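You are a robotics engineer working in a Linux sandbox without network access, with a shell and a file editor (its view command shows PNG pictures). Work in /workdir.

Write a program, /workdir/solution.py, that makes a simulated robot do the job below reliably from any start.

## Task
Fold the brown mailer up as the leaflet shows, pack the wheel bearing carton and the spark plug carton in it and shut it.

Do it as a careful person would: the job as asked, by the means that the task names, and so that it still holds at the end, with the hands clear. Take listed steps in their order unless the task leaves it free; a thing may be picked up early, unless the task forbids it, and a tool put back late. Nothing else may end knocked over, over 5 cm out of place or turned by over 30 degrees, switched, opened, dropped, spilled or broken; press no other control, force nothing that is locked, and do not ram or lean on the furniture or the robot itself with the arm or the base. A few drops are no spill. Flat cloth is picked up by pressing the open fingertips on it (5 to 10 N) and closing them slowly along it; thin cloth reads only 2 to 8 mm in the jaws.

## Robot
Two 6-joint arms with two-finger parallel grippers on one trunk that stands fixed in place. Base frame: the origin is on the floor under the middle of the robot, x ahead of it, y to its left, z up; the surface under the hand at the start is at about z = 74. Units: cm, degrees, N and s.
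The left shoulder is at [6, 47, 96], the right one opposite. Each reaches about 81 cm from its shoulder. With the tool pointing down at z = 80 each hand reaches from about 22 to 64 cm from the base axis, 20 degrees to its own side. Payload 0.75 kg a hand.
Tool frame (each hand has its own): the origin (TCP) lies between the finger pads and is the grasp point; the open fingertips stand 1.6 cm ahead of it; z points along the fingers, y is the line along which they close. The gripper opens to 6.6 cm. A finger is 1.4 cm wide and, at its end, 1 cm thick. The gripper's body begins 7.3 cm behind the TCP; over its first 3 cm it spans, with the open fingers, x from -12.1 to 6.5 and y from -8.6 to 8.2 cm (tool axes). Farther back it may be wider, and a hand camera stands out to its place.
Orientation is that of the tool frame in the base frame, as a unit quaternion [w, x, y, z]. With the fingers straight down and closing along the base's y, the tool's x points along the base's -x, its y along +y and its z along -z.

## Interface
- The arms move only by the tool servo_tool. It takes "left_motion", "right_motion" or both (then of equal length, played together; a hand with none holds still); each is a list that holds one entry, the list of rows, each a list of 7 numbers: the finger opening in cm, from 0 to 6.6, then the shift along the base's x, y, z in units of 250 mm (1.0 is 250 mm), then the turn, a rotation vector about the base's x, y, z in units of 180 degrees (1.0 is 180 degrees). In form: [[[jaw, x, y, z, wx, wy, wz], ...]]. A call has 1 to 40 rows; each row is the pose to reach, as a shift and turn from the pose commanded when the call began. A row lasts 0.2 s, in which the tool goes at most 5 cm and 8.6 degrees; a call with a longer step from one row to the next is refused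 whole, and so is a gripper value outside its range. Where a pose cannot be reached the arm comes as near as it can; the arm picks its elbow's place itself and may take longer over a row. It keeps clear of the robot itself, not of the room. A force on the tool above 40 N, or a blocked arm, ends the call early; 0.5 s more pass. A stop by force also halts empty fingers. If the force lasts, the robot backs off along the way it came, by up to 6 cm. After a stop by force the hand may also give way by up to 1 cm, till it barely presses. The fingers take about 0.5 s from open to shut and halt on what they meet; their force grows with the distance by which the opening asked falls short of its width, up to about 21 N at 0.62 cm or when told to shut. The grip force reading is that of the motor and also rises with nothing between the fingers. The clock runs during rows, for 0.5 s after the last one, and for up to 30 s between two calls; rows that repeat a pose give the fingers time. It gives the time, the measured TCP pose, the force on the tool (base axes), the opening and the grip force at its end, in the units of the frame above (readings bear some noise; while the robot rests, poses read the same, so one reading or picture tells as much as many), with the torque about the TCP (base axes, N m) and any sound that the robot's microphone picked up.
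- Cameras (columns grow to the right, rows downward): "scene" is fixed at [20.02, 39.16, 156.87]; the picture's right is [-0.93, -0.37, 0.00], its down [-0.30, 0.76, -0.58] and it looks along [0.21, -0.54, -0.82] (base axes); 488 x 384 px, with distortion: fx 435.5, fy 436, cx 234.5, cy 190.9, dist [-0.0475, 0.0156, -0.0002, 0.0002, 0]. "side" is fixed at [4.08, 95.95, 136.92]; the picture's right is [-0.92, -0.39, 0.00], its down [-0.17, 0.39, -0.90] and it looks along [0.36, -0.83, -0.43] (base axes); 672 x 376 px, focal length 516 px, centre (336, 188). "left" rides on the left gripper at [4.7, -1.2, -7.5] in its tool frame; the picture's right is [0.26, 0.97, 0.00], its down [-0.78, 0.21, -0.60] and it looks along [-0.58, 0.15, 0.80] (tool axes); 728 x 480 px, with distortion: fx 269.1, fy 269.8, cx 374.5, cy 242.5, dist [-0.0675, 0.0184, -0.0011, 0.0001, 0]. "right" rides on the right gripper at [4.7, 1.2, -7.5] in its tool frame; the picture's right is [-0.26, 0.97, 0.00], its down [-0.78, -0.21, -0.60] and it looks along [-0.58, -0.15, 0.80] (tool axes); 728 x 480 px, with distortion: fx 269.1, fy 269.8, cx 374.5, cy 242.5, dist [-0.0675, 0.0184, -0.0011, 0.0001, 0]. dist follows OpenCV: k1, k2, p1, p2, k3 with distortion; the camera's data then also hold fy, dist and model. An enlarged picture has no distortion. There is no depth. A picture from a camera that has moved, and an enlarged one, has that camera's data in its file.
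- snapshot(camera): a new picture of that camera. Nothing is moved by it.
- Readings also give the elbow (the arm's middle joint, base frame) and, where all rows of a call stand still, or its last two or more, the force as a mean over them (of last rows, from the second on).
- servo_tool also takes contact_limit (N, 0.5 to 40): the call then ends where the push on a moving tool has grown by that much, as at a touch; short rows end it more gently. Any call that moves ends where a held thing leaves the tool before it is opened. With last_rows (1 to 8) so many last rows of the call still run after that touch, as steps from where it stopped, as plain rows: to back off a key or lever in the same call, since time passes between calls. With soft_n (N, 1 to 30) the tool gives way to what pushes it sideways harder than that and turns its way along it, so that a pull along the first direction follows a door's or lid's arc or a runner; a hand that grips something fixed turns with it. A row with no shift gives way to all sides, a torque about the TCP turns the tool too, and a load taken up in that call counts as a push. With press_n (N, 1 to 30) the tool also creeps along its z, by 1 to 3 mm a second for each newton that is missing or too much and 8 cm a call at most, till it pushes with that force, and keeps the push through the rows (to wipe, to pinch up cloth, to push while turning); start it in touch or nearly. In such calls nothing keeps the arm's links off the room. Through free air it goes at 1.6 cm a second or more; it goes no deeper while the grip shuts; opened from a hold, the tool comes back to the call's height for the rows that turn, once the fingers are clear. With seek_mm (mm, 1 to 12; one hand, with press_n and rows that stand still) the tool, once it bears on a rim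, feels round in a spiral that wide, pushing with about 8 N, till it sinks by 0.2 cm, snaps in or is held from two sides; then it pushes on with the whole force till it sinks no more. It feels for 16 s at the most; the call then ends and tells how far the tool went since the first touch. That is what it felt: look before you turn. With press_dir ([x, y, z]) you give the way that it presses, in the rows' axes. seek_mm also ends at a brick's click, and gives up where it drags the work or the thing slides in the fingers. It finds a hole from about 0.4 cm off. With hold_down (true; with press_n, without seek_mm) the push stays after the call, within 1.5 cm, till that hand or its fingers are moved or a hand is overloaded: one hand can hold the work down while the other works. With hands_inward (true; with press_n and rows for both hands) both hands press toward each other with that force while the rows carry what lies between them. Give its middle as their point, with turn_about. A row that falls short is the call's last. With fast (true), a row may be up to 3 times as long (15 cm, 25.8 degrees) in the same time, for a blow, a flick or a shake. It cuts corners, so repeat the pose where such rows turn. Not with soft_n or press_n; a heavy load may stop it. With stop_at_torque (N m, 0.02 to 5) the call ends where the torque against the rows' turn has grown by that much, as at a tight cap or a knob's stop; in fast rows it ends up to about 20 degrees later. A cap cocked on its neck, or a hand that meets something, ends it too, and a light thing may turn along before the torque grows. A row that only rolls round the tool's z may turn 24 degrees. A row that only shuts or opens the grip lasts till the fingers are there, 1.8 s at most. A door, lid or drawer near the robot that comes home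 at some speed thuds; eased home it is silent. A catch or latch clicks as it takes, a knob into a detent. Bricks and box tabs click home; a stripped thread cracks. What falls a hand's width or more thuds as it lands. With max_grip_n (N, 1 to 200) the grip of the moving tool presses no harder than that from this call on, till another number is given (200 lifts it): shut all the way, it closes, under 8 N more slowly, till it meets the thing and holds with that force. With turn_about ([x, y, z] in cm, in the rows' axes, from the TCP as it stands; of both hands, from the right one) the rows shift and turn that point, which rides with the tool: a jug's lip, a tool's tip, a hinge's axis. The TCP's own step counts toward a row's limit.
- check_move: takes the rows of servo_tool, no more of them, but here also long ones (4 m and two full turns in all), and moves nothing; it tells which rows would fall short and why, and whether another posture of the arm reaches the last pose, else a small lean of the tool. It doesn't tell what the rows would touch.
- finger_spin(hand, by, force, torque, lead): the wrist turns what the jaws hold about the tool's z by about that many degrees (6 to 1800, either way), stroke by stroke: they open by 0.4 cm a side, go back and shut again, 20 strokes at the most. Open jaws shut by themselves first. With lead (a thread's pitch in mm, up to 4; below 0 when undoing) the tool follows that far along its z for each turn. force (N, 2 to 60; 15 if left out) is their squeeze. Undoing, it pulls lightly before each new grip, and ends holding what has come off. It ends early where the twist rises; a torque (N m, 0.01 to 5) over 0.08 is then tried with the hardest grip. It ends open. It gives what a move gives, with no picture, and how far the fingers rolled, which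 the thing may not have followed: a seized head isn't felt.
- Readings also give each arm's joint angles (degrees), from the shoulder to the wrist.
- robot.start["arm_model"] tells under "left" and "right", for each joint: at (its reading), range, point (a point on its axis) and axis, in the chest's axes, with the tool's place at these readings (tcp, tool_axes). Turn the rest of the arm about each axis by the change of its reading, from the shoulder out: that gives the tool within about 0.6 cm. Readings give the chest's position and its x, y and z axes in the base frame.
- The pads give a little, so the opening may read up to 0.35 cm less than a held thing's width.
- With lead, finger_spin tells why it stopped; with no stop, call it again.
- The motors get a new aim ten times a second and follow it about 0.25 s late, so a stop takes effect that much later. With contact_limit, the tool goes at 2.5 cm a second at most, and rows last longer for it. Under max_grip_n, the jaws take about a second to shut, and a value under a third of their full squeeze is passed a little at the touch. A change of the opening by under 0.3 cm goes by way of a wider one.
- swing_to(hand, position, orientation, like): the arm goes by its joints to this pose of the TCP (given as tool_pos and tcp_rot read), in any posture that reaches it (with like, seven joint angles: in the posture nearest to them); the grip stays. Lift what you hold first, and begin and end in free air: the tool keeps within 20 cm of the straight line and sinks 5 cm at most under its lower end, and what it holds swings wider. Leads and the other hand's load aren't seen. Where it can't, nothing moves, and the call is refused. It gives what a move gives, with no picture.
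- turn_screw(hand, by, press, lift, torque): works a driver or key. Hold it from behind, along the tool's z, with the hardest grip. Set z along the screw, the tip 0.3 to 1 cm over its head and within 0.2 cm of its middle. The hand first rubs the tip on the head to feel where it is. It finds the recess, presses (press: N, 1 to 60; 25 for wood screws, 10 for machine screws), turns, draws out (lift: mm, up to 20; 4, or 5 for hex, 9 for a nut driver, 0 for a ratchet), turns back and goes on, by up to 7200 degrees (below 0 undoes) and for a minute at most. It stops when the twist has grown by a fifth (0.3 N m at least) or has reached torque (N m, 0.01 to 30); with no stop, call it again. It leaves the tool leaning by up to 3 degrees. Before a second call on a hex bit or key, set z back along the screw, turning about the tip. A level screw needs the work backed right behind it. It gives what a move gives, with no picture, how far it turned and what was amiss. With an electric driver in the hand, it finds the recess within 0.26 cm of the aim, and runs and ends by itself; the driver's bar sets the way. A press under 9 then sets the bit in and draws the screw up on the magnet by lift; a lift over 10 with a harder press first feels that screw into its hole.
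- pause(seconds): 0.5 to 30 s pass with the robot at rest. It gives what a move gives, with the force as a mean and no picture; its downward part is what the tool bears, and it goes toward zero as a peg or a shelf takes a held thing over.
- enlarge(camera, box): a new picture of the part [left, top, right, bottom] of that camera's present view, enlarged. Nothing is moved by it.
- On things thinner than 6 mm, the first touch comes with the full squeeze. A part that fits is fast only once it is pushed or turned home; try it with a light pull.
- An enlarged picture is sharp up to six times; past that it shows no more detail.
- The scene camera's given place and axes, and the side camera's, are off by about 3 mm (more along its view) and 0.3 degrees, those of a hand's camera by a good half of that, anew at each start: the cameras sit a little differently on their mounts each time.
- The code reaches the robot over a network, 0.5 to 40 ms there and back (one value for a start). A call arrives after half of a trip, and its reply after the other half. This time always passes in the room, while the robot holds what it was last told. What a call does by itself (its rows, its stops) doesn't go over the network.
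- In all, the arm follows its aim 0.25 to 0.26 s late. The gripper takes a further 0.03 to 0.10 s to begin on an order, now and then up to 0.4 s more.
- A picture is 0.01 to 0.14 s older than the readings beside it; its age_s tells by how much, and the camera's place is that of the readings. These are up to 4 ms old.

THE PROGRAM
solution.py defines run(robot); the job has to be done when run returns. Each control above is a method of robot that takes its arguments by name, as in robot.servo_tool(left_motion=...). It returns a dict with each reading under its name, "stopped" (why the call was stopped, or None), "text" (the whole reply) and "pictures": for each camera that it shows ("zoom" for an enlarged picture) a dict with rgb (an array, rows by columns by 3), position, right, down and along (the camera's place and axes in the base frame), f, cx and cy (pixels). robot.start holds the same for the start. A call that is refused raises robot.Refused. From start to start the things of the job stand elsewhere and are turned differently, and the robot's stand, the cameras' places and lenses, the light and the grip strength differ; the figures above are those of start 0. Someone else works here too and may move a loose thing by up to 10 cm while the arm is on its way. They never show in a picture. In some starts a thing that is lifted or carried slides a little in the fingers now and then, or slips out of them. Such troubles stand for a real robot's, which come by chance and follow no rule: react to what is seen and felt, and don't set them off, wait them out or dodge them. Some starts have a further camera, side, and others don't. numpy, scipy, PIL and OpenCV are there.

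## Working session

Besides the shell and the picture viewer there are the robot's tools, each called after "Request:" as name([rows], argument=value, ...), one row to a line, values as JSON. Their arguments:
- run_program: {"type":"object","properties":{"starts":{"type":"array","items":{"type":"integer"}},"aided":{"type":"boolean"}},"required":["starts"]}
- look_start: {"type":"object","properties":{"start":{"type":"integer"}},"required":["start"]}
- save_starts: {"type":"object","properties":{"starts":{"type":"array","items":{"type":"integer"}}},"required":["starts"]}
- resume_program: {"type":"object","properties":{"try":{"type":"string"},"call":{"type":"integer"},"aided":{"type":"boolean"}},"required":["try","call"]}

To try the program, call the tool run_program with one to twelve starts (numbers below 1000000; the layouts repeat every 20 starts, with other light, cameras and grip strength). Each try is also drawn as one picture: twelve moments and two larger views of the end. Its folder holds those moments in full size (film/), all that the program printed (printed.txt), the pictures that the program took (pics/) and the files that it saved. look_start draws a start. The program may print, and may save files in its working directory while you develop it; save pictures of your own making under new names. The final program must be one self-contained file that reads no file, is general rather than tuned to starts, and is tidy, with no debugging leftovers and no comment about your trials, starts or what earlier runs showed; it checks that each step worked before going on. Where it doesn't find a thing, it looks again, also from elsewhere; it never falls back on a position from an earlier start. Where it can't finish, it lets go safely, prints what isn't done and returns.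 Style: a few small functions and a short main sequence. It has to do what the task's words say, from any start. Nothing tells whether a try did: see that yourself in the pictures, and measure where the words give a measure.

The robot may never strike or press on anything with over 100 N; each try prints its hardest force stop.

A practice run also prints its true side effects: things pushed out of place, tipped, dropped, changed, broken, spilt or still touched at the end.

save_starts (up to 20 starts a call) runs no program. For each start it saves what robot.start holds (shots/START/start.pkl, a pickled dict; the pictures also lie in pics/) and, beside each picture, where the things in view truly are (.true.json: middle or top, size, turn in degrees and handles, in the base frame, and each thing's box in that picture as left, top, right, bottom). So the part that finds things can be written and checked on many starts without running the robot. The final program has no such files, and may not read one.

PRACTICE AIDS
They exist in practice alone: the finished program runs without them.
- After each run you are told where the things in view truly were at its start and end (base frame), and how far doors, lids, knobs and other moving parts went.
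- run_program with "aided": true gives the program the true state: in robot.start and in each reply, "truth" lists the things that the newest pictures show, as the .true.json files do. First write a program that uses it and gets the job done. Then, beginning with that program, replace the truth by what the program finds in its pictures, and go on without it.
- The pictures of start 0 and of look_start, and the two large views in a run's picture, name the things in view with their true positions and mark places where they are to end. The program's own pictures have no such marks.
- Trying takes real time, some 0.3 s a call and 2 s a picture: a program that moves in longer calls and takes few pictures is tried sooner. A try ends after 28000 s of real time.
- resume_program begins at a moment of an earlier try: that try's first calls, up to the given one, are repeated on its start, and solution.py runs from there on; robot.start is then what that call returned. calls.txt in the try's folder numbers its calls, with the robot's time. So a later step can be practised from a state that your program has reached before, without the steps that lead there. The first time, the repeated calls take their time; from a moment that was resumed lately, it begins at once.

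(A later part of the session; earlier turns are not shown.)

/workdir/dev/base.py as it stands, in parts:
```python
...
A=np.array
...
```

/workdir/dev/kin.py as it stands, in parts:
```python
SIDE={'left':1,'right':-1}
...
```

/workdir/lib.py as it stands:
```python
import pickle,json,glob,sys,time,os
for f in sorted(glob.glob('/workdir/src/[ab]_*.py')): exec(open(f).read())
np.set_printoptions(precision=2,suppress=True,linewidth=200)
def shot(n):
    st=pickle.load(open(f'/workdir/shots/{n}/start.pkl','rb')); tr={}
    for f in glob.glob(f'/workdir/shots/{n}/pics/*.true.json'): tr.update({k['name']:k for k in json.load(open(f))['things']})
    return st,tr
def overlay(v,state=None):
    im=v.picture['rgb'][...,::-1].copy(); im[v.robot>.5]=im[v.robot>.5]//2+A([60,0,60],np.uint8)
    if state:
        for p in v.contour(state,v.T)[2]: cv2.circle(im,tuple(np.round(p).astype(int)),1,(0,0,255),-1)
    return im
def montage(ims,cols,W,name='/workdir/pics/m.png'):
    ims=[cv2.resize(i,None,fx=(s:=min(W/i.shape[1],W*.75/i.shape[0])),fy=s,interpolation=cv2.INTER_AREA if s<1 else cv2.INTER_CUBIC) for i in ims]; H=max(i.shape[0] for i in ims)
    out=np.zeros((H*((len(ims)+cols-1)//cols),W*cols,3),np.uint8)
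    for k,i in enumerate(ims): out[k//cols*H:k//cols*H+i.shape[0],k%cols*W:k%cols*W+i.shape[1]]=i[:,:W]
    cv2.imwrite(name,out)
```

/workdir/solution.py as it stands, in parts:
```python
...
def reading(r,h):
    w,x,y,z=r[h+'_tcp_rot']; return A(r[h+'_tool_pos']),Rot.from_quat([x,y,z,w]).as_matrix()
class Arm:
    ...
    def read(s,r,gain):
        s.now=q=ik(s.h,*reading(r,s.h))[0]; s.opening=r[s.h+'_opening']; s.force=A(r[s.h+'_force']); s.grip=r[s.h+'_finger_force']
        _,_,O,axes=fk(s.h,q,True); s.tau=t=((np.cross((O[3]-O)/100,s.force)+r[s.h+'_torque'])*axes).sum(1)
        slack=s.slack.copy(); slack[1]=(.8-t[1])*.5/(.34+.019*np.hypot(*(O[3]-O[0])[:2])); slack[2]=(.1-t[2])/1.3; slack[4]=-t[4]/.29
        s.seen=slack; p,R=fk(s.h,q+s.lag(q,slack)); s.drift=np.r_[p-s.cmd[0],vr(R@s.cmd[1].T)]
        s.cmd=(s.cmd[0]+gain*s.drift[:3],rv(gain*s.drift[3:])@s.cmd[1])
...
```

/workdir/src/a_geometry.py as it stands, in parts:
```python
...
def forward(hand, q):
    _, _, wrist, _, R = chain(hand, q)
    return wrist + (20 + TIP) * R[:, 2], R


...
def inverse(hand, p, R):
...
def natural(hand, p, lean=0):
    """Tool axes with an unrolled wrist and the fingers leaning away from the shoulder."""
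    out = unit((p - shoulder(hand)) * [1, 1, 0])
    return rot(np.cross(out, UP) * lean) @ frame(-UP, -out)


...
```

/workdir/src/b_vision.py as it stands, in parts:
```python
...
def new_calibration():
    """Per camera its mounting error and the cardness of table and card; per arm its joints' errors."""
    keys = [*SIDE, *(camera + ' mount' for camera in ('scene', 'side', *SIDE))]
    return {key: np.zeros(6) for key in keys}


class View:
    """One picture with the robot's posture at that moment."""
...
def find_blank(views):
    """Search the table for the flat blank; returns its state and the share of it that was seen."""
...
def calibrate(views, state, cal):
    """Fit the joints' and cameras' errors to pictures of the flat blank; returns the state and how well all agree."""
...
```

```bash
cd /workdir; for f in base kin col mot x y; do echo "#### $f"; cat dev/$f.py; done; cat mk.sh d.sh dry.py r.sh
```

```text
#### base
import numpy as np, json, pickle, cv2
from scipy.spatial.transform import Rotation as Rot
np.set_printoptions(precision=2,suppress=True,linewidth=200)
A=np.array
def unit(v):
    v=A(v,float); return v/np.linalg.norm(v)
def rv(v): return Rot.from_rotvec(v,degrees=True).as_matrix()
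def vr(R): return Rot.from_matrix(R).as_rotvec(degrees=True)
def frame(z,y):
    z=unit(z); y=unit(A(y,float)-z*np.dot(y,z)); return np.c_[np.cross(y,z),y,z]
def framex(z,x):
    z=unit(z); x=unit(A(x,float)-z*np.dot(x,z)); return np.c_[x,np.cross(z,x),z]
DRY=False
#### kin
SIDE={'left':1,'right':-1}
UP=A([0,0,1.])
def rx(a): return rv([a,0,0])
def ry(a): return rv([0,a,0])
def rz(a): return rv([0,0,a])
FLANGE=A([[0,0,1.],[0,1,0],[-1,0,0]])
def fk(h,q,full=False):
    s=SIDE[h]; S=A([6,47.*s,96])
    R1=rz(-s*q[0]); R2=R1@ry(q[1]); E=S+R2@[6,0,30]
    R3=R2@ry(q[2]-90); W=E+R3@[30,0,0]
    R4=R3@rx(-s*q[3]); R5=R4@ry(q[4]); R=R5@rx(-s*q[5])@FLANGE
    p=W+20*R[:,2]
    if full: return p,R,A([S,S,E,W,W,W]),A([-s*UP,R1[:,1],R1[:,1],-s*R3[:,0],R4[:,1],-s*R[:,2]])
    return p,R
def ik(h,p,R):
    s=SIDE[h]; d=p-20*R[:,2]-[6,47.*s,96]; r=np.hypot(d[0],d[1]); D=np.linalg.norm(d); L=np.hypot(6,30)
    az=np.degrees(np.arctan2(d[1],d[0]))
    a=np.degrees(np.arccos(np.clip((L*L+D*D-900)/(2*L*D),-1,1))); g=np.degrees(np.arccos(np.clip((D*D-L*L-900)/(60*L),-1,1)))
    q1=90-np.degrees(np.arctan2(d[2],r))-a-11.31; q2=g+11.31
    M=(rz(az)@ry(q1+q2-90)).T@R@FLANGE.T
    return A([-s*az,q1,q2,-s*np.degrees(np.arctan2(M[1,0],-M[2,0])),np.degrees(np.arccos(np.clip(M[0,0],-1,1))),-s*np.degrees(np.arctan2(M[0,1],M[0,2]))]),D
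def joints(r,h): return np.delete(A(r[h+'_joint angles']),2)
def aim(h,p,lean,roll=0):
    """tool frame at p: lean=(x,y) degrees the fingers point toward; roll from natural"""
    z=rv([lean[1],-lean[0],0])@-UP
    out=A(p,float)-[6,47.*SIDE[h],0]; out[2]=0
    return rv([lean[1],-lean[0],0])@framex(-UP,-out)@rz(roll)
#### col
def hand_boxes(jaw):
    B=[((-2.3,2.3),(-8.0,8.0),(-11.3,-8.8)),((2.3,6.5),(-2.6,2.6),(-11.5,-8.7)),((-12.1,-7),(-2.3,2.3),(-15,-10.8)),((-7,2.3),(-3,3),(-15,-12)),((-4,4),(-4,4),(-25,-15))]
    for s in(-1,1):
        for z0,z1,x,y in((-1.5,0,.7,1.0),(-3.2,-1.5,1.3,1.5),(-5,-3.2,2,2.2),(-8.8,-5,2.8,2.8)): B.append(((-x,x),tuple(sorted((s*jaw/2,s*(jaw/2+y)))),(z0,z1)))
    return A(B)
GRID=np.stack(np.meshgrid(*[np.linspace(0,1,4)]*3),-1).reshape(-1,3)
def hand_points(p,R,jaw,body=False):
    B=hand_boxes(jaw)
    if body: B=B[[0,1,2,3,4,8,12]]
    return (B[:,None,:,0]+GRID*(B[:,None,:,1]-B[:,None,:,0])).reshape(-1,3)@R.T+p
def hand_dist(P,p,R,jaw,which=slice(None)):
    B=hand_boxes(jaw)[which]; Q=(P-p)@R; d=np.maximum(B[None,:,:,0]-Q[:,None],Q[:,None]-B[None,:,:,1])
    return (np.linalg.norm(np.maximum(d,0),axis=2)+np.minimum(d.max(2),0)).min()
LOG={}
def check(b,rows):
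    n=max(map(len,rows.values())); o={}
    at={}
    def low(k,v):
        if v<o.get(k,99): o[k]=v; at[k]=i
    for i in range(n):
        P={h:rows[h][i] if h in rows else (*a.goal,a.jaw) for h,a in b.arm.items()}
        low('hands',min(hand_dist(hand_points(*P['left']),*P['right']),hand_dist(hand_points(*P['right']),*P['left'])))
        for h in rows:
            Q=hand_points(*P[h],True); low(h[0]+'table',Q[:,2].min()-TABLE); low(h[0]+'plat',np.maximum(Q[:,0]-18,Q[:,2]-83.5).min())
            Q=hand_points(*P[h]); low(h[0]+'shirt',np.maximum(23-Q[:,1],Q[:,2]-80).min())
            q,D=ik(h,P[h][0]-TIP*P[h][1][:,2],P[h][1])
            low(h[0]+'D',(60.2-D)*2+1); low(h[0]+'J6lo',q[4]/12); low(h[0]+'J6hi',(126-q[4])/3); low(h[0]+'J7',(175-abs(q[5]))/4); low(h[0]+'J5',(175-abs(q[3]))/10); low(h[0]+'J2',(70-q[1])/2)
            if getattr(b,'ghost',None):
                M=place(b.ghost)
                for k in PANELS:
                    low(h[0]+k,1+hand_dist(app(M[k],np.r_[EDGES[k][0],FILL[k]]),*P[h],[0,1,2,3,4])-.5)
    bad={k:'%.1f@%d/%d'%(v,at[k]+1,n) for k,v in o.items() if v<1}
    if bad: print('   !!',bad)
def fill(k):
    poly=A(PANELS[k][3],'f'); G=np.stack(np.meshgrid(np.arange(-21,21,1.),np.arange(-11,25,1.)),-1).reshape(-1,2)
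    return A([(*g,0) for g in G if cv2.pointPolygonTest(poly,tuple(map(float,g)),False)>0]).reshape(-1,3)
FILL={k:fill(k) for k in PANELS}
#### mot
TIP=1.6
def reading(r,h):
    w,x,y,z=r[h+'_tcp_rot']; return A(r[h+'_tool_pos']),Rot.from_quat([x,y,z,w]).as_matrix()
class Arm:
    def __init__(s,h,r):
        s.h=h; s.off=np.zeros(6); s.cam=np.zeros(6); s.cmd=reading(r,h); s.slack=np.zeros(6); s.free=True
        s.jaw=float(np.clip(r[h+'_opening'],0,6.6)); s.read(r,1); s.goal=s.pose(); s.q=s.now.copy()
    def lag(s,q,slack):
        r=np.hypot(*(fk(s.h,q,True)[2][3]-[6,47*SIDE[s.h],0])[:2])
        return A([.2,.34+.019*r,.42,.18,.3,.22])*slack-A([0,.06+.0305*r,.27,0,0,0])
    def read(s,r,gain):
        s.now=q=ik(s.h,*reading(r,s.h))[0]; s.opening=r[s.h+'_opening']; s.force=A(r[s.h+'_force']); s.grip=r[s.h+'_finger_force']
        _,_,O,axes=fk(s.h,q,True); s.tau=t=((np.cross((O[3]-O)/100,s.force)+r[s.h+'_torque'])*axes).sum(1)
        slack=s.slack.copy(); slack[1]=(.8-t[1])*.5/(.34+.019*np.hypot(*(O[3]-O[0])[:2])); slack[2]=(.1-t[2])/1.3; slack[4]=-t[4]/.29
        s.seen=slack; p,R=fk(s.h,q+s.lag(q,slack)); s.drift=np.r_[p-s.cmd[0],vr(R@s.cmd[1].T)]
        s.cmd=(s.cmd[0]+gain*s.drift[:3],rv(gain*s.drift[3:])@s.cmd[1])
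    def pose(s):
        p,R=fk(s.h,s.now+s.off); return p+TIP*R[:,2],R
    def camera(s):
        p,R=fk(s.h,s.now+s.off); return hom(R,p)@mount(s.h)@hom(rv(s.cam[3:]),s.cam[:3])
    def order(s,p,R,tense=False):
        q,D=ik(s.h,p-TIP*R[:,2],R); q=q-s.off
        if D>60.2 or q[4]>124 or q[4]<8 or abs(q[5])>172 or abs(q[3])>170 or q[1]>68: print('REACH',s.h,q,D)
        slack=np.clip(s.slack+(q-s.q)/.05,-1,1)
        if tense: return fk(s.h,s.q+s.lag(s.q,slack*.85+s.slack*.15))
        s.slack=slack; s.q=q
        return fk(s.h,q+s.lag(q,slack))
    def error(s):
        p,R=s.pose(); return np.r_[s.goal[0]-p,vr(s.goal[1]@R.T)]
class Bot:
    def __init__(s,robot):
        s.robot=robot; s.r=robot.start; s.arm={h:Arm(h,s.r) for h in SIDE}; s.cams=dict(robot.start['pictures']); s.truth={}; s.heard=''; s.note(s.r)
    def note(s,r): s.truth.update({t['name']:t for t in r.get('truth',[])})
    def go(s,step=2.0,hold=0,turn=6.5,free=True,**kw):
        paths={}
        for h,a in s.arm.items():
            w=kw.pop(h,None)
            if w is None: continue
            L=paths[h]=[(*a.goal,a.jaw)]
            for q in [w] if isinstance(w,tuple) else w:
                L.append(tuple(c if v is None else A(v,float) for v,c in zip((*q,None,None),L[-1])))
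        n=max(map(len,paths.values())); rows={h:[] for h in paths}
        for L in paths.values(): L+=[L[-1]]*(n-len(L))
        for i in range(n-1):
            k=int(np.ceil(max(max(np.linalg.norm(L[i+1][0]-L[i][0])/step,np.linalg.norm(vr(L[i+1][1]@L[i][1].T))/turn,1e-3) for L in paths.values())))
            for h,L in paths.items():
                a,b=L[i],L[i+1]; d=vr(b[1]@a[1].T)
                rows[h]+=[(a[0]+t*(b[0]-a[0]),rv(d*t)@a[1],float(b[2])) for t in np.arange(1,k+1)/k]
        if 'check' in globals(): check(s,rows)
        if DRY:
            for h,L in rows.items(): a=s.arm[h]; a.goal=L[-1][:2]; a.jaw=a.opening=L[-1][2]; a.now=ik(h,a.goal[0]-TIP*a.goal[1][:,2],a.goal[1])[0]-a.off; s.r['t']+=(len(L)*.2+.5)/len(rows)
            return True
        cmds={h:[(*s.arm[h].cmd,0)]+([(*s.arm[h].order(*L[0][:2],True),L[0][2])] if step<1 else [])+[(*s.arm[h].order(p,R),j) for p,R,j in L+[L[-1]]*hold] for h,L in rows.items()}
        fine={h:[] for h in cmds}
        for i in range(len(cmds[h:=next(iter(cmds))])-1):
            k=int(np.ceil(max(max(np.linalg.norm(L[i+1][0]-L[i][0])/4.9,np.linalg.norm(vr(L[i+1][1]@L[i][1].T))/8.4,1e-3) for L in cmds.values())))
            for h,L in cmds.items():
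                a,b=L[i],L[i+1]; d=vr(b[1]@a[1].T)
                fine[h]+=[(a[0]+t*(b[0]-a[0]),rv(d*t)@a[1],b[2]) for t in np.arange(1,k+1)/k]
        for i in range(0,len(fine[h]),40):
            args={h+'_motion':[[[j,*((p-s.arm[h].cmd[0])/25).tolist(),*(vr(R@s.arm[h].cmd[1].T)/180).tolist()] for p,R,j in L[i:i+40]]] for h,L in fine.items()}
            s.r=s.robot.servo_tool(**args,**kw); s.note(s.r)
            s.heard+=str(s.r.get('heard',''))+''.join(l for l in s.r['text'].split('\n') if l.startswith('heard'))
            if odd:=[l for l in s.r['text'].split('\n') if not l.startswith(('t:','left','right','chest','truth'))]: print('   TEXT',str(odd)[:300])
            short=[l for l in s.r['text'].split('\n') if 'short' in l]; bad=bool(s.r['stopped'] or short)
            for h,a in s.arm.items():
                if h in fine:
                    p,R,a.jaw=fine[h][i:i+40][-1]; a.cmd=(p,R); a.goal=rows[h][-1][:2]; a.free=free
                    if bad: a.slack*=0
                    a.read(s.r,1 if bad else .5*free)
                    if free or bad: a.q=a.now.copy()
                    if bad: a.goal=a.pose()
                else: a.read(s.r,0)
            if bad: print('STOP',s.r['stopped'],short); return False
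        return True
    def settle(s,*hs,tol=.1,n=3):
        for _ in range(n):
            todo={h:(None,) for h in hs if np.linalg.norm(s.arm[h].error()[:3])>tol}
            if todo: s.go(**todo)
    def show(s,tag,hs=('left','right')):
        o=tag+' t%.0f'%s.r['t']
        for h in hs:
            a=s.arm[h]; o+=f" |{h[0]} {a.pose()[0].round(1)} e{-a.error()[:3].round(2)} d{a.drift[:3].round(1)} F{a.force.round()} j{a.opening:.1f}"
        print(o)
    def zoom(s,cam,P,rad):
        c=s.cams[cam]; x,y=project(c,A(P,float)); r=rad/((P-c['position'])@c['along'])*c['f']; H,W=c['rgb'].shape[:2]
        x=np.clip(x,r*W/H,W-r*W/H); y=np.clip(y,r,H-r)
        r=s.robot.enlarge(camera=cam,box=[int(v) for v in [max(0,x-r*W/H),max(0,y-r),min(W,x+r*W/H),min(H,y+r)]]); s.note(r); return r['pictures']['zoom']
    def snap(s,cam):
        r=s.robot.snapshot(camera=cam); s.note(r); return r['pictures'][cam]
    def angles(s,*ns):
        st=true_state(s.truth); print('   ',{k:round(float(v),1) for k,v in st.items() if k in('x','y','yaw') or abs(v)>.5}); return st
def park(b,*hs): 
    b.go(**{h:(p:=A([28,34.*SIDE[h],100]),aim(h,p,(0,0))) for h in hs},step=4.5)
#### x
OFFS={18:([0.12,-0.19,0.1,0.53,-0.66,-2.82],[1.28,0.14,0.33,-2.15,-1.92,-0.6]),4:([-0.05,0.17,-0.19,0.22,-0.03,-2.69],[-0.22,-0.18,0.61,1.04,-0.92,1.98])}
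def setup(robot,s):
    b=Bot(robot)
    for a,o in zip(b.arm.values(),OFFS[s]): a.off=A(o); a.goal=a.pose()
    return b
def near(h,p,R,alts=(0,180)):
    return min((R@rz(a) for a in alts),key=lambda R:abs(ik(h,p,R)[0][5]+ik(h,p,R)[0][3]*.5))
def cs(a): return np.cos(np.radians(a)),np.sin(np.radians(a))
def touch(b,h,p,depth=.2,R=None,jaw=None):
    p=A(p,float); b.go(**{h:(p+3*UP,R,jaw)},step=3.5)
    for z in (1.6,.7): b.go(**{h:(p+z*UP,)},step=.7)
    b.go(**{h:(p-depth*UP,)},step=.4,free=False)
def which(robot):
    m=[t for t in robot.start['truth'] if t['name']=='brown mailer'][0]; return 18 if abs(m['yaw']+94)<2 else 4
def pad(): print(' \n'*1200)
#### y
class Fail(Exception): pass
class Box:
    def __init__(s,b): s.b=b; s.st=true_state(b.truth) if 'brown mailer' in b.truth else {}
    def look(s,tag='',z=True,rad=20,cam='scene',at=(0,3,4)):
        if z: s.b.zoom(cam,s.at(*at),rad)
        if not DRY: print(tag,'t%.0f'%s.b.r['t'],end=''); s.st=s.b.ghost=s.b.angles()
        else: print(tag)
        return s.st
    def peek(s,tag='',**kw):
        st=s.st; s.b.show(tag); r=s.look('',**kw); s.st=st; return r
    def expect(s,**kw):
        if DRY: s.st.update(kw); s.b.ghost=s.st
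    def at(s,u,v,z=0): return app(place(s.st)['base'],[u,v,z-THICK/2])
    def dir(s,*d): return rz(s.st['yaw'])@unit(d)
    def on(s,panel,**kw): return place({**s.st,**kw})[panel]
def low(R,jaw=0): return .6*abs(R[2,0])+(.9+jaw/2)*abs(R[2,1])
def outward(h,p,lean):
    d=unit([p[0]-6,p[1]-47*SIDE[h]]); return aim(h,p,d*lean)
def lift(b,*hs,to=5):
    w={h:(A([*p[:2],TABLE+to]),) for h in hs if (p:=b.arm[h].goal[0])[2]<TABLE+to}
    if w: b.go(**w,step=3)
def hold(b,m,h,u,v,R=None,depth=.7,lean=15,over=5):
    p=m.at(u,v,.16); R=outward(h,p,lean) if R is None else R
    move(b,h,p+4*UP,R,0,over); touch(b,h,p+low(R)*UP,depth,R,0)
def move(b,h,p,R,jaw,over=0):
    lift(b,h,to=over); up=A([*p[:2],max(p[2],TABLE+over)])
    b.go(**{h:[(*w,jaw) for w in swing(b,h,up,R)]+[(p,R,jaw)]},step=3.5,turn=8)
def swing(b,h,p,R):
    p0,R0=b.arm[h].goal; q0,q1=(ik(h,x-TIP*r[:,2],r)[0] for x,r in((p0,R0),(p,R))); n=int(np.abs(q1-q0).max()/25)+1
    return [(p0+(p-p0)*t,fk(h,q0+(q1-q0)*t)[1]) for t in np.arange(1,n+1)/n]
def wait(b,s): b.r=b.robot.pause(seconds=s); b.note(b.r)
class Count:
    def __init__(s,r,n): s.r=r; s.n=n; s.start=r.start
    def __getattr__(s,k):
        def f(**kw): s.n+=1; return getattr(s.r,k)(**kw)
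        return f
def run(robot):
    b=Bot(robot); m=Box(b); first=0
    if RESUME:
        import base64; d=pickle.loads(base64.b64decode(RESUME))
        for h,a in b.arm.items(): a.__dict__.update(d['arm'][h])
        b.truth=d['truth']; m.st=d['st']; b.cams=d['cams']; first=d['next']; b.robot=Count(robot,d['n']); m.expect()
    else:
        for a,o in zip(b.arm.values(),OFFS[which(robot)]): a.off=A(o); a.goal=a.pose()
        b.robot=Count(robot,0)
    try:
        for i,(f,*args) in list(enumerate(STEPS))[first:]:
            print('=====',f.__name__,args); f(b,m,*args)
            if not DRY:
                cams={k:{**c,'rgb':np.zeros(c['rgb'].shape[:2]+(0,),np.uint8)} for k,c in b.cams.items()}
                pickle.dump(dict(arm={h:a.__dict__ for h,a in b.arm.items()},truth=b.truth,st=m.st,cams=cams,next=i+1,n=b.robot.n),open(f'mark{i}.pkl','wb')); print('MARK',i,'call',b.robot.n)
    except Fail as e: print('FAILED',e)
    pad()
RESUME=None
#!/bin/bash
# [X=extra] mk.sh [run mark]
cd /workdir; (for f in base kin vis col mot x y steps $X; do cat dev/$f.py; done
if [ -n "$1" ]; then echo "RESUME='$(base64 -w0 $(ls -d runs/$1*)/mark$2.pkl)'"; python3 -c "
import pickle,sys;print('call',pickle.load(open('$(ls -d runs/$1*)/mark$2.pkl','rb'))['n'],file=sys.stderr)"; fi) > solution.py; python3 -m py_compile solution.py
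#!/bin/bash
./mk.sh && python3 dry.py 18 2>&1 | sed -n "/$1/,\$p" | grep  '!!\|REACH\|Error\|==\|^[A-Za-z0-9]' | cut -c1-90 | sed 's/|[lr] .*//;s/ t[0-9]* *$//' | tr -d "'{}:" | tr '\n' ';' | sed 's/=====/\n/g;s/   !!/!!/g'; echo
import sys,pickle,json,glob
exec(open('solution.py').read())
class Fake:
    dry=True
    class Refused(Exception): pass
    def __init__(s,n):
        s.start=pickle.load(open(f'shots/{n}/start.pkl','rb')); tr={}
        for f in glob.glob(f'shots/{n}/pics/*.true.json'):
            t=json.load(open(f)); tr.update({k['name']:k for k in (t if isinstance(t,list) else t['things'])})
        s.start['truth']=list(tr.values())
    def snapshot(s,camera): return s.start
    def enlarge(s,camera,box): return {'pictures':{'zoom':s.start['pictures']['scene']}}
    def pause(s,seconds): s.start['t']+=seconds; return s.start
def pad(): pass
DRY=True
run(Fake(int(sys.argv[1])))
#!/bin/bash
# terse: state changes only
python3 - "$@" <<'P'
import sys,glob,ast,re,os
a=sys.argv[1:]; d=sorted(glob.glob('/workdir/runs/'+(a[0] if a else '')+'*'))[-1]; print(d); last={}; tag=''
for l in open(d+'/printed.txt'):
    l=l.rstrip()
    if not l.strip() or '!!' in l or l.startswith('REACH'): continue
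    if l.startswith('MARK'): print('  ',l); continue
    if '|l' in l or '|r' in l:
        es=re.findall(r'\|([lr]) \[.*?\] e\[(.*?)\] d\[.*?\] F\[(.*?)\]',l); tag=l.split('|')[0]+' '.join(f"{h}{max(abs(float(x)) for x in e.split()):.1f}/{max(abs(float(x)) for x in F.split()):.0f}N" for h,e,F in es)
        continue
    if re.search(r"\{'.*'yaw'.*\}$",l) and 'name' not in l:
        st=ast.literal_eval(l[l.index('{'):]); ch={k:st.get(k,0) for k in {**last,**st} if abs(st.get(k,0)-last.get(k,0))>(.3 if k in 'xy' else 1.4)}; last.update(ch)
        print((tag or l[:l.index('{')].strip()),' '.join(f'{k}={v:.0f}' if k not in 'xy' else f'{k}={v}' for k,v in ch.items())); tag=''
    else:
        if tag: print(tag); tag=''
        print(l[:200])
P
```

```bash
cd /workdir; cat dev/vis.py | head -80; ls runs | tail -50; ls runs/043_start18; nproc; free -g
```

```text
TABLE=74.0; THICK=0.16
def mirror(half): return half+[(-u,v) for u,v in half[::-1]]
PANELS={'base':(None,(0,0),(1,0),mirror([(8.58,-4.6),(8.58,4.6)])),
 'front':('base',(0,-4.6),(-1,0),mirror([(0.01,-9.4),(0.6,-9.6),(0.95,-10.0),(1.08,-10.45),(8.34,-10.45),(8.34,-4.6)])),
 'back':('base',(0,4.6),(1,0),mirror([(8.34,4.6),(8.34,10.5)])),
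 'lid':('back',(0,10.5),(1,0),mirror([(7.77,10.5),(7.77,19.45)])),
 'tuck':('lid',(0,19.45),(1,0),mirror([(7.36,19.45),(7.36,22.6),(7.18,23.5),(6.7,24.2),(6.0,24.65),(5.2,24.8)]))}
for s,k in ((1,'R'),(-1,'L')):
    for n,par,u,poly in (('outer','base',8.58,[(8.58,-4.65),(14.47,-4.65),(14.47,4.65),(8.58,4.65)]),
        ('top','outer'+k,14.47,[(14.47,-4.38),(14.96,-4.36),(14.96,4.36),(14.47,4.38)]),
        ('inner','top'+k,14.96,[(14.96,-4.36),(20.62,-4.08),(20.62,4.08),(14.96,4.36)]),
        ('fear','front',8.34,[(8.34,-10.3),(10.0,-10.22),(12.47,-8.75),(12.47,-5.2),(12.05,-4.8),(8.34,-4.8)]),
        ('bear','back',8.34,[(8.34,4.8),(12.05,4.8),(12.47,5.2),(12.47,8.75),(10.0,10.22),(8.34,10.3)]),
        ('wing','lid',7.77,[(7.77,10.7),(8.6,10.85),(9.5,11.2),(10.3,11.7),(11.2,12.4),(12.0,13.3),(12.82,14.45),(12.82,17.15),(7.77,18.95)])):
        PANELS[n+k]=(par,(s*u,0),(0,-s),[(s*a,b) for a,b in poly][::s])
def hom(R,p):
    T=np.eye(4); T[:3,:3]=R; T[:3,3]=p; return T
def app(T,P): return A(P,float)@T[:3,:3].T+T[:3,3]
def place(st):
    T={}
    for n,(par,at,ax,_) in PANELS.items():
        if par is None: T[n]=hom(rz(st['yaw']),[st['x'],st['y'],TABLE+THICK/2]); continue
        R=rv(A([*ax,0.])*st.get(n,0)); o=A([*at,0.]); T[n]=T[par]@hom(R,o-R@o)
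    return T
def cam_pose(c): return hom(np.c_[c['right'],c['down'],c['along']],c['position'])
def project(c,P,T=None):
    T=cam_pose(c) if T is None else T
    d=(P-T[:3,3])@T[:3,:3]; z=np.maximum(d[...,2],1e-3); x=d[...,0]/z; y=d[...,1]/z
    k1,k2,p1,p2,_=c.get('dist',[0]*5); r=np.minimum(x*x+y*y,4); g=1+k1*r+k2*r*r
    return np.stack([(x*g+2*p1*x*y+p2*(r+2*x*x))*c['f']+c['cx'],(y*g+p1*(r+2*y*y)+2*p2*x*y)*c.get('fy',c['f'])+c['cy']],-1)
def outline(n,step=0.5):
    poly=A(PANELS[n][3],float); P=[];D=[]
    for a,b in zip(poly,np.roll(poly,-1,0)):
        L=np.linalg.norm(b-a); k=max(1,int(round(L/step)))
        for t in (np.arange(k)+.5)/k: P.append([*(a+t*(b-a)),0]); D.append([*((b-a)/L),0])
    return A(P),A(D)
EDGES={n:outline(n) for n in PANELS}
def cardness(rgb):
    f=cv2.GaussianBlur(rgb.astype('f'),(0,0),0.7); return (f[...,0]-0.6*f[...,1]-0.4*f[...,2])/(f.sum(-1)+40)
def sample(im,xy): 
    s=xy.shape[:-1]; xy=xy.reshape(s[0],-1,2).astype('f')
    return cv2.remap(im,xy[...,0],xy[...,1],1,borderMode=cv2.BORDER_CONSTANT,borderValue=(np.nan,)*3).reshape(s+im.shape[2:])
def draw(c,st,T=None,sc=2):
    im=cv2.resize(c['rgb'][...,::-1],None,fx=sc,fy=sc,interpolation=cv2.INTER_CUBIC)
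    for n,M in place(st).items():
        for p in project(c,app(M,EDGES[n][0]),T): 
            if np.abs(p).max()<1e4: cv2.circle(im,tuple(((p+.5)*sc).astype(int)),1,(0,0,255),-1)
    return im
from scipy.optimize import least_squares
FINGER=A([(sx*x,y,z) for sx in(-1,1) for x,y,z in((.5,0,1.6),(.5,.13,1.6),(2.1,.45,-3.6),(2.1,2.55,-3.6),(2.9,.6,-5.3),(2.9,2.8,-5.3),(2.3,.6,-7.0),(2.3,2.8,-7.0))])
def mount(h):
    s=SIDE[h]; x=unit([.256*s,.9667,0]); z=unit([-.5765,.153*s,.8025]); return hom(frame(z,np.cross(z,x)),[4.7,-1.25*s,-7.56])
def finger_mask(c,h,jaw):
    m=np.zeros(c['rgb'].shape[:2],np.uint8)
    for s in(-1,1):
        P=(FINGER+[0,jaw/2,0])*[1,s,1]; P=P[P[:,2]>-6]
        P=np.concatenate([a+(P-a)*t for a in P for t in(0,.33,.66)])
        cv2.fillConvexPoly(m,cv2.convexHull(project(c,P,mount(h)).astype(np.int32)),1)
    return cv2.dilate(m,np.ones((9,9),np.uint8))>0
def silhouette(c,T,st):
    """model edge points on the outer contour: panel, local point, pixel, outward normal"""
    H,W=c['rgb'].shape[:2]; m=np.zeros((2*H,2*W),np.uint8); M=place(st); out=[]
    for n in PANELS:
        poly=A(PANELS[n][3],float); Q=np.concatenate([poly+(np.roll(poly,-1,0)-poly)*t for t in np.arange(6)/6],1).reshape(-1,2)
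        P=app(M[n],np.c_[Q,Q[:,0]*0]); P=P[(P-T[:3,3])@T[:3,2]>1]
        if len(P)>2: cv2.fillPoly(m,[np.round((project(c,P,T)+.25)*2*8).astype(np.int32)],1,shift=3)
    m=m.astype('f')
    for n in PANELS:
        P,D=EDGES[n]; best=None
        for side in(-1,1):
            L=P+[0,0,side*THICK/2]; a=project(c,app(M[n],L),T)
            if best is None:
                d=project(c,app(M[n],L+D*.05),T)-a; d/=np.linalg.norm(d,axis=1)[:,None]+1e-9; N=np.c_[d[:,1],-d[:,0]]
                o=project(c,app(M[n],L+np.c_[D[:,1],-D[:,0],D[:,2]]*.05),T)-a; N*=np.sign((o*N).sum(1))[:,None]
                best=(L,a)
            else:
                k=((a-best[1])*N).sum(1)[:,None]>0; L=np.where(k,L,best[0]); a=np.where(k,a,best[1])
        e=sample(m,np.nan_to_num((a[:,None]+N[:,None]*A([2,4,6])[:,None]+.25)*2)).max(1)
        ok=(e==0)&((app(M[n],L)-T[:3,3])@T[:3,2]>3)
        out+=[(n,L[ok],a[ok],N[ok])]
004_start13
005_start18
005_start4
006_start4
007_start4
008_start18
009_start18
010_start18
011_start18
012_start18
012_start4
013_start18
013_start29
013_start4
014_start18
015_start18
016_start18
017_start18
018_start18
019_start18
020_start18
020_start4
021_start18
021_start4
022_start18
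022_start4
023_start18
023_start4
024_start18
024_start4
025_start18
025_start4
026_start18
027_start18
028_start18
029_start18
030_start18
031_start18
032_start18
033_start18
034_start18
035_start18
036_start18
037_start18
038_start18
039_start18
040_start18
041_start18
042_start18
043_start18
calls.txt
film
film.png
mark5.pkl
mark6.pkl
mark7.pkl
mark8.pkl
mark9.pkl
pics
printed.txt
solution.py
2
               total        used        free      shared  buff/cache   available
Mem:               3           0           3           0           0           3
Swap:              0           0           0
```

```bash
cd /workdir; sed -n 80,126p dev/vis.py; cat > t.py <<'E'
exec(open('lib.py').read())
OFFS={18:([0.12,-0.19,0.1,0.53,-0.66,-2.82],[1.28,0.14,0.33,-2.15,-1.92,-0.6]),4:([-0.05,0.17,-0.19,0.22,-0.03,-2.69],[-0.22,-0.18,0.61,1.04,-0.92,1.98])}
for n in (18,4):
    truth,L=pickle.load(open(f'runs/005_start{n}/cal.pkl','rb'))
    print([ (t['name'],t['centre'],t['yaw']) for t in truth if t['name']=='brown mailer'])
    for d in L:
        h=d['h']; p,R=reading(d['r'],h); print(h,p,inverse(h,p,R))
E
python3 t.py | head -40; cat runs/005_start18/solution.py | tail -30
```

```text
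        out+=[(n,L[ok],a[ok],N[ok])]
    return out
def match(v,T,st,reach):
    res=[]; t=np.arange(-reach-3,reach+3.1,1.0)
    for n,L,a,N in silhouette(v['pic'],T,st):
        if not len(L): continue
        pr=sample(v['card'],a[:,None]+N[:,None]*t[:,None])
        g=(pr[:,1:-5]+pr[:,2:-4]-pr[:,4:-2]-pr[:,5:-1])/2
        g=np.nan_to_num(g); i=np.argmax(g*(1-.4*(t[3:-3]/reach)**2),1); k=np.arange(len(i)); j=np.clip(i,1,g.shape[1]-2)
        den=g[k,j-1]-2*g[k,j]+g[k,j+1]; off=t[3:-3][j]+np.clip((g[k,j-1]-g[k,j+1])/2/np.minimum(den,-1e-6),-1,1)
        ok=(g[k,i]>.025)&(i==j)&np.isfinite(pr[:,len(t)//2])
        if ok.any(): res.append((n,L[ok],(a+N*off[:,None])[ok],N[ok]))
    return res
def view(pic,h=None,jaw=0):
    card=cardness(pic['rgb'])
    if h: card[finger_mask(pic,h,jaw)]=np.nan
    return dict(pic=pic,card=card,h=h)
def fit(views,model,x,sigma,reaches=(30,20,12,6,3)):
    x=A(x,float); x0=x.copy()
    for reach in reaches:
        st,Ts=model(x); ms=[match(v,T,st,reach) for v,T in zip(views,Ts)]
        def resid(x):
            st,Ts=model(x); M=place(st); r=[np.zeros(0)]
            for v,T,m in zip(views,Ts,ms):
                if m: r.append(((project(v['pic'],np.concatenate([app(M[n],L) for n,L,_,_ in m]),T)-np.concatenate([k[2] for k in m]))*np.concatenate([k[3] for k in m])).sum(1))
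            return np.concatenate(r)
        r=resid(x); J=np.stack([(resid(x+d*sigma*1e-3)-r)*1e3 for d in np.eye(len(x))],1); dx=np.zeros(len(x))
        for it in range(12):
            sc=max(reach/6,.6)*max(1,3-it*.4); w=.15/(1+((r+J@dx)/sc)**2)/max(1,sc)**2
            Hs=J.T*w@J+np.eye(len(x)); dx=-np.linalg.solve(Hs,J.T@(w*r)+(x-x0)/sigma)
        x=x+dx*sigma
    r=resid(x)
    return x,dict(n=len(r),inl=int((abs(r)<1).sum()),rms=np.sqrt(np.mean(np.minimum(r*r,1))) if len(r) else 9,sd=np.sqrt(np.diag(np.linalg.inv(Hs)))*sigma)
def true_state(tr):
    m=tr['brown mailer']; yaw=np.radians(m['yaw']); 
    names={'front wall':'front','back wall':'back','lid':'lid','tuck flap':'tuck'}
    for s,k in(('left','L'),('right','R')): names.update({f'{s} {a}':b+k for a,b in(('outer wall','outer'),('wall top','top'),('inner wall','inner'),('front ear','fear'),('back ear','bear'),('lid wing','wing'))})
    st=dict(dict.fromkeys(list(PANELS)[1:],0.),x=m['centre'][0],y=m['centre'][1],yaw=m['yaw']); piv=[]
    for n,t in tr.items():
        k=names.get(n[13:])
        if k: st[k]=t['now']; piv.append((k,t['pivot']))
    mid={'front':(0,-4.6),'back':(0,4.6),'lid':(0,10.5),'tuck':(0,19.46)}
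    for s,k in((1,'R'),(-1,'L')): mid.update({'outer'+k:(8.58*s,0),'top'+k:(14.47*s,0),'inner'+k:(14.96*s,0),'fear'+k:(8.34*s,-7.59),'bear'+k:(8.34*s,7.6),'wing'+k:(7.77*s,14.88)})
    def f(x):
        M=place({**st,'x':x[0],'y':x[1],'yaw':x[2]}); return np.r_[x[0]-st['x'],x[1]-st['y'],(x[2]-st['yaw'])*.1,np.ravel([app(M[k],[*mid[k],0])[:2]-p[:2] for k,p in piv])]
    x=least_squares(f,[st['x'],st['y'],st['yaw']],loss='cauchy',f_scale=.1).x
    st.update(x=x[0],y=x[1],yaw=x[2]); return st
def ik(h,p,R):
    s=SIDE[h]; d=p-20*R[:,2]-[6,47.*s,96]; r=np.hypot(d[0],d[1]); D=np.linalg.norm(d); L=np.hypot(6,30)
    az=np.degrees(np.arctan2(d[1],d[0]))
    a=np.degrees(np.arccos(np.clip((L*L+D*D-900)/(2*L*D),-1,1))); g=np.degrees(np.arccos(np.clip((D*D-L*L-900)/(60*L),-1,1)))
    q1=90-np.degrees(np.arctan2(d[2],r))-a-11.31; q2=g+11.31
    M=(rz(az)@ry(q1+q2-90)).T@R@FLANGE.T
    return A([-s*az,q1,q2,-s*np.degrees(np.arctan2(M[1,0],-M[2,0])),np.degrees(np.arccos(np.clip(M[0,0],-1,1))),-s*np.degrees(np.arctan2(M[0,1],M[0,2]))]),D
def joints(r,h): return np.delete(A(r[h+'_joint angles']),2)
def aim(h,p,lean,roll=0):
    """tool frame at p: lean=(x,y) degrees the fingers point toward; roll from natural"""
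    z=rv([lean[1],-lean[0],0])@-UP
    out=A(p,float)-[6,47.*SIDE[h],0]; out[2]=0
    return rv([lean[1],-lean[0],0])@framex(-UP,-out)@rz(roll)
def park(b,h): 
    p=A([28,36.*SIDE[h],104]); b.go(**{h:(p,aim(h,p,(0,0)))},step=4.5)
def run(robot):
    b=Bot(robot); rng=np.random.default_rng(1); data=[]
    tr={t['name']:t for t in robot.start['truth']}; m=tr['brown mailer']; c=A(m['centre'])
    for h in SIDE:
        park(b,'right' if h=='left' else 'left')
        n=0
        while n<16:
            p=c+[rng.uniform(-8,10),rng.uniform(-10,10),rng.uniform(6,18)]
            lean=A([rng.uniform(-15,35),-SIDE[h]*rng.uniform(-20,45)])
            R=aim(h,p,lean,rng.uniform(-100,100)); q,D=ik(h,p,R)
            if D>59 or q[4]>115 or q[4]<20 or abs(q[5])>130 or (p+R@[-12,0,-8])[2]<80 or (p+R@[-12,0,-8])[0]>58: continue
            b.go(**{h:(p,R,6.6)},step=4.5); n+=1
            pic=robot.snapshot(camera=h)['pictures'][h]
            data.append(dict(h=h,pic=pic,r={k:v for k,v in b.r.items() if k not in('text','pictures')},cmd=b.cmd[h]))
    pickle.dump((tr,data),open('cal.pkl','wb'))Traceback (most recent call last):
  File "/workdir/t.py", line 5, in <module>
    print([ (t['name'],t['centre'],t['yaw']) for t in truth if t['name']=='brown mailer'])
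                                                               ~^^^^^^^^
TypeError: string indices must be integers, not 'str'
```

```bash
cd /workdir; cat > t.py <<'E'
exec(open('lib.py').read())
OFFS={18:([0.12,-0.19,0.1,0.53,-0.66,-2.82],[1.28,0.14,0.33,-2.15,-1.92,-0.6]),4:([-0.05,0.17,-0.19,0.22,-0.03,-2.69],[-0.22,-0.18,0.61,1.04,-0.92,1.98])}
for n in (18,4):
    truth,L=pickle.load(open(f'runs/005_start{n}/cal.pkl','rb'))
    m=truth['brown mailer']; print(m['centre'],m['yaw'],OFFS[n])
    st,tr=shot(n)
    for sel in (range(32),[0,1,2,3,4,5,16,17,18,19,20,21],[6,7,8,9,10,11,22,23,24,25,26,27],[12,13,14,15,28,29,30,31]):
        t=time.time(); cal=new_calibration()
        fixed=[View(c,p,st,cal) for c,p in st['pictures'].items() if c=='scene']
        state,sc=find_blank(fixed)
        V=fixed+[View(L[i]['h'],L[i]['pic'],L[i]['r'],cal) for i in sel]
        state,ag=calibrate(V,state,cal)
        print('%.1fs'%(time.time()-t),A([state[k] for k in('x','y','yaw')]),round(ag,2),cal['left'],cal['right'])
    print(cal)
E
python3 t.py | head -40
```

```text
[33.3, -0.6, 74.1] -94.0 ([0.12, -0.19, 0.1, 0.53, -0.66, -2.82], [1.28, 0.14, 0.33, -2.15, -1.92, -0.6])
29.9s [ 33.69  -0.54 -93.79] 0.98 [-0.14  0.32 -0.63  0.39 -0.39 -3.03] [ 0.72  0.45 -0.45 -1.9  -1.66 -1.27]
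11.8s [ 33.73  -0.71 -93.85] 0.97 [-0.1   0.37 -0.64  0.34 -0.66 -3.07] [ 0.6   0.3  -0.16 -1.94 -1.74 -1.2 ]
12.3s [ 33.81  -0.48 -93.67] 0.98 [-0.3   0.24 -0.53  0.38 -0.42 -3.01] [ 0.76  0.71 -0.74 -2.08 -1.76 -1.24]
9.7s [ 33.69  -0.79 -93.78] 0.97 [-0.01 -0.1  -0.44  0.37 -0.5  -3.02] [ 0.67  0.17 -0.04 -1.95 -1.66 -1.29]
{'left': array([-0.01, -0.1 , -0.44,  0.37, -0.5 , -3.02]), 'right': array([ 0.67,  0.17, -0.04, -1.95, -1.66, -1.29]), 'scene mount': array([-0.11, -0.22, -0.09,  0.31, -0.06, -0.07]), 'side mount': array([0., 0., 0., 0., 0., 0.]), 'left mount': array([ 0.07, -0.13,  0.  , -0.  , -0.04, -0.02]), 'right mount': array([ 0.1 , -0.13, -0.07,  0.01, -0.04, -0.04]), 'right colours': (np.float32(-0.008800334), np.float32(0.09406259)), 'scene colours': (np.float32(-0.018767338), np.float32(0.088555545)), 'left colours': (np.float32(-0.02248845), np.float32(0.08257327))}
[40.0, 5.6, 74.1] 175.0 ([-0.05, 0.17, -0.19, 0.22, -0.03, -2.69], [-0.22, -0.18, 0.61, 1.04, -0.92, 1.98])
29.6s [ 40.09   5.83 174.85] 0.97 [-0.25  0.31 -0.29  0.04  0.09 -2.63] [-0.33  0.39 -0.4   1.22 -0.77  1.65]
12.1s [ 40.18   5.72 174.94] 0.97 [-0.3   0.43 -0.5   0.11  0.03 -2.71] [-0.46  0.3  -0.27  1.22 -0.76  1.47]
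12.2s [ 40.1    5.82 174.75] 0.97 [-0.27  0.4  -0.48  0.12  0.23 -2.77] [-0.35  0.1  -0.15  1.26 -0.76  1.56]
9.0s [ 40.03   5.83 174.57] 0.97 [-0.13 -0.03  0.02  0.04  0.1  -2.77] [-0.41  0.24 -0.24  1.44 -0.94  1.51]
{'left': array([-0.13, -0.03,  0.02,  0.04,  0.1 , -2.77]), 'right': array([-0.41,  0.24, -0.24,  1.44, -0.94,  1.51]), 'scene mount': array([ 0.14,  0.13,  0.11, -0.15,  0.28, -0.08]), 'side mount': array([0., 0., 0., 0., 0., 0.]), 'left mount': array([-0.02,  0.13,  0.06, -0.02, -0.01,  0.  ]), 'right mount': array([ 0.13,  0.1 , -0.11, -0.04, -0.06, -0.05]), 'right colours': (np.float32(-0.0012202683), np.float32(0.105624795)), 'scene colours': (np.float32(0.005349718), np.float32(0.114871055)), 'left colours': (np.float32(-0.011233019), np.float32(0.09620261))}
```

```bash
cd /workdir; cat > t.py <<'E'
exec(open('lib.py').read())
OFFS={18:([0.12,-0.19,0.1,0.53,-0.66,-2.82],[1.28,0.14,0.33,-2.15,-1.92,-0.6]),4:([-0.05,0.17,-0.19,0.22,-0.03,-2.69],[-0.22,-0.18,0.61,1.04,-0.92,1.98])}
for n in (18,4):
    truth,L=pickle.load(open(f'runs/005_start{n}/cal.pkl','rb'))
    m=truth['brown mailer']; print(m['centre'],m['yaw'],OFFS[n])
    st,tr=shot(n)
    for sel in ([0,1,2,3,4,5,16,17,18,19,20,21],[6,7,8,9,10,11,22,23,24,25,26,27],[12,13,14,15,28,29,30,31]):
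        t=time.time(); cal=new_calibration()
        fixed=[View(c,p,st,cal) for c,p in st['pictures'].items() if c=='scene']
        state,sc=find_blank(fixed)
        V=fixed+[View(L[i]['h'],L[i]['pic'],L[i]['r'],cal) for i in sel]
        state,ag=calibrate(V,state,cal)
        out=[]
        for h,o in zip(SIDE,OFFS[n]):
            p=A([36,0,74.]); q=inverse(h,p,natural(h,p,15)); out.append(forward(h,q+cal[h])[0]-forward(h,q+A(o))[0])
        print(A([state['x'],state['y']])-m['centre'][:2],*out, cal['left mount'][:3],cal['right mount'][:3])
E
python3 t.py | head -40; python3 -c "
import pickle;d=pickle.load(open('calfit.pkl','rb'));print(str(d)[:1500])"
```

```text
[33.3, -0.6, 74.1] -94.0 ([0.12, -0.19, 0.1, 0.53, -0.66, -2.82], [1.28, 0.14, 0.33, -2.15, -1.92, -0.6])
[ 0.43 -0.11] [ 0.37 -0.1  -0.16] [ 0.63 -0.16  0.08] [-0.01  0.09 -0.3 ] [ 0.1  -0.15 -0.14]
[0.51 0.12] [ 0.47  0.09 -0.11] [ 0.66  0.11 -0.01] [ 0.03  0.04 -0.24] [ 0.02 -0.1  -0.15]
[ 0.39 -0.19] [ 0.28 -0.13  0.18] [ 0.55 -0.17  0.14] [ 0.07 -0.13  0.  ] [ 0.1  -0.13 -0.07]
[40.0, 5.6, 74.1] 175.0 ([-0.05, 0.17, -0.19, 0.22, -0.03, -2.69], [-0.22, -0.18, 0.61, 1.04, -0.92, 1.98])
[0.18 0.12] [ 0.28  0.07 -0.09] [ 0.35  0.19 -0.02] [-0.04  0.13 -0.06] [ 0.16  0.15 -0.03]
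[0.1  0.22] [ 0.21  0.12 -0.1 ] [0.25 0.25 0.11] [ 0.02  0.16 -0.09] [0.13 0.13 0.16]
[0.03 0.23] [0.04 0.16 0.07] [0.3  0.3  0.04] [-0.02  0.13  0.06] [ 0.13  0.1  -0.11]
{'005_start18': [({'h': 'left', 'pic': {'position': array([26.86, 10.71, 86.95]), 'right': array([0.3439, 0.9193, 0.1913]), 'down': array([ 0.3107, -0.3036,  0.9007]), 'along': array([ 0.8861, -0.2503, -0.39  ]), 'f': 269.1, 'cx': 374.5, 'cy': 242.5, 'fy': 269.8, 'dist': array([-0.0675,  0.0184, -0.0011,  0.0001,  0.    ]), 'model': 'radial', 'age_s': 0.04, 'rgb': array([[[175, 143, 117],
        [175, 144, 118],
        [175, 144, 117],
        ...,
        [ 27,  39,  63],
        [ 28,  40,  63],
        [ 26,  38,  61]],

       [[174, 142, 117],
        [175, 143, 118],
        [175, 143, 117],
        ...,
        [ 27,  39,  62],
        [ 25,  37,  60],
        [ 22,  34,  56]],

       [[172, 141, 116],
        [173, 141, 116],
        [174, 142, 117],
        ...,
        [ 26,  38,  60],
        [ 21,  34,  56],
        [ 19,  31,  53]],

       ...,

       [[157, 159, 169],
        [161, 162, 173],
        [163, 165, 176],
        ...,
        [ 24,  22,  20],
        [ 24,  22,  20],
        [ 23,  21,  20]],

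       [[147, 148, 158],
        [154, 156, 166],
        [159, 161, 172],
        ...,
        [ 22,  20,  18],
        [ 25,  22,  21],
        [ 24,  22,  20]],

       [[106, 105, 115],
        [109, 110, 119],
        [127, 129, 138],
        ...,
        [ 24,  21,  19],
        [ 24,  21,  20],
        [ 24,  22,  20]]], shape=(480, 728, 3), dtype=uint8)}, 'r': {'stopped': None, 't': 3.4, 'left_tool_pos': [34.56, 8.59, 82.91], 'left_tcp_rot': [0.262
```

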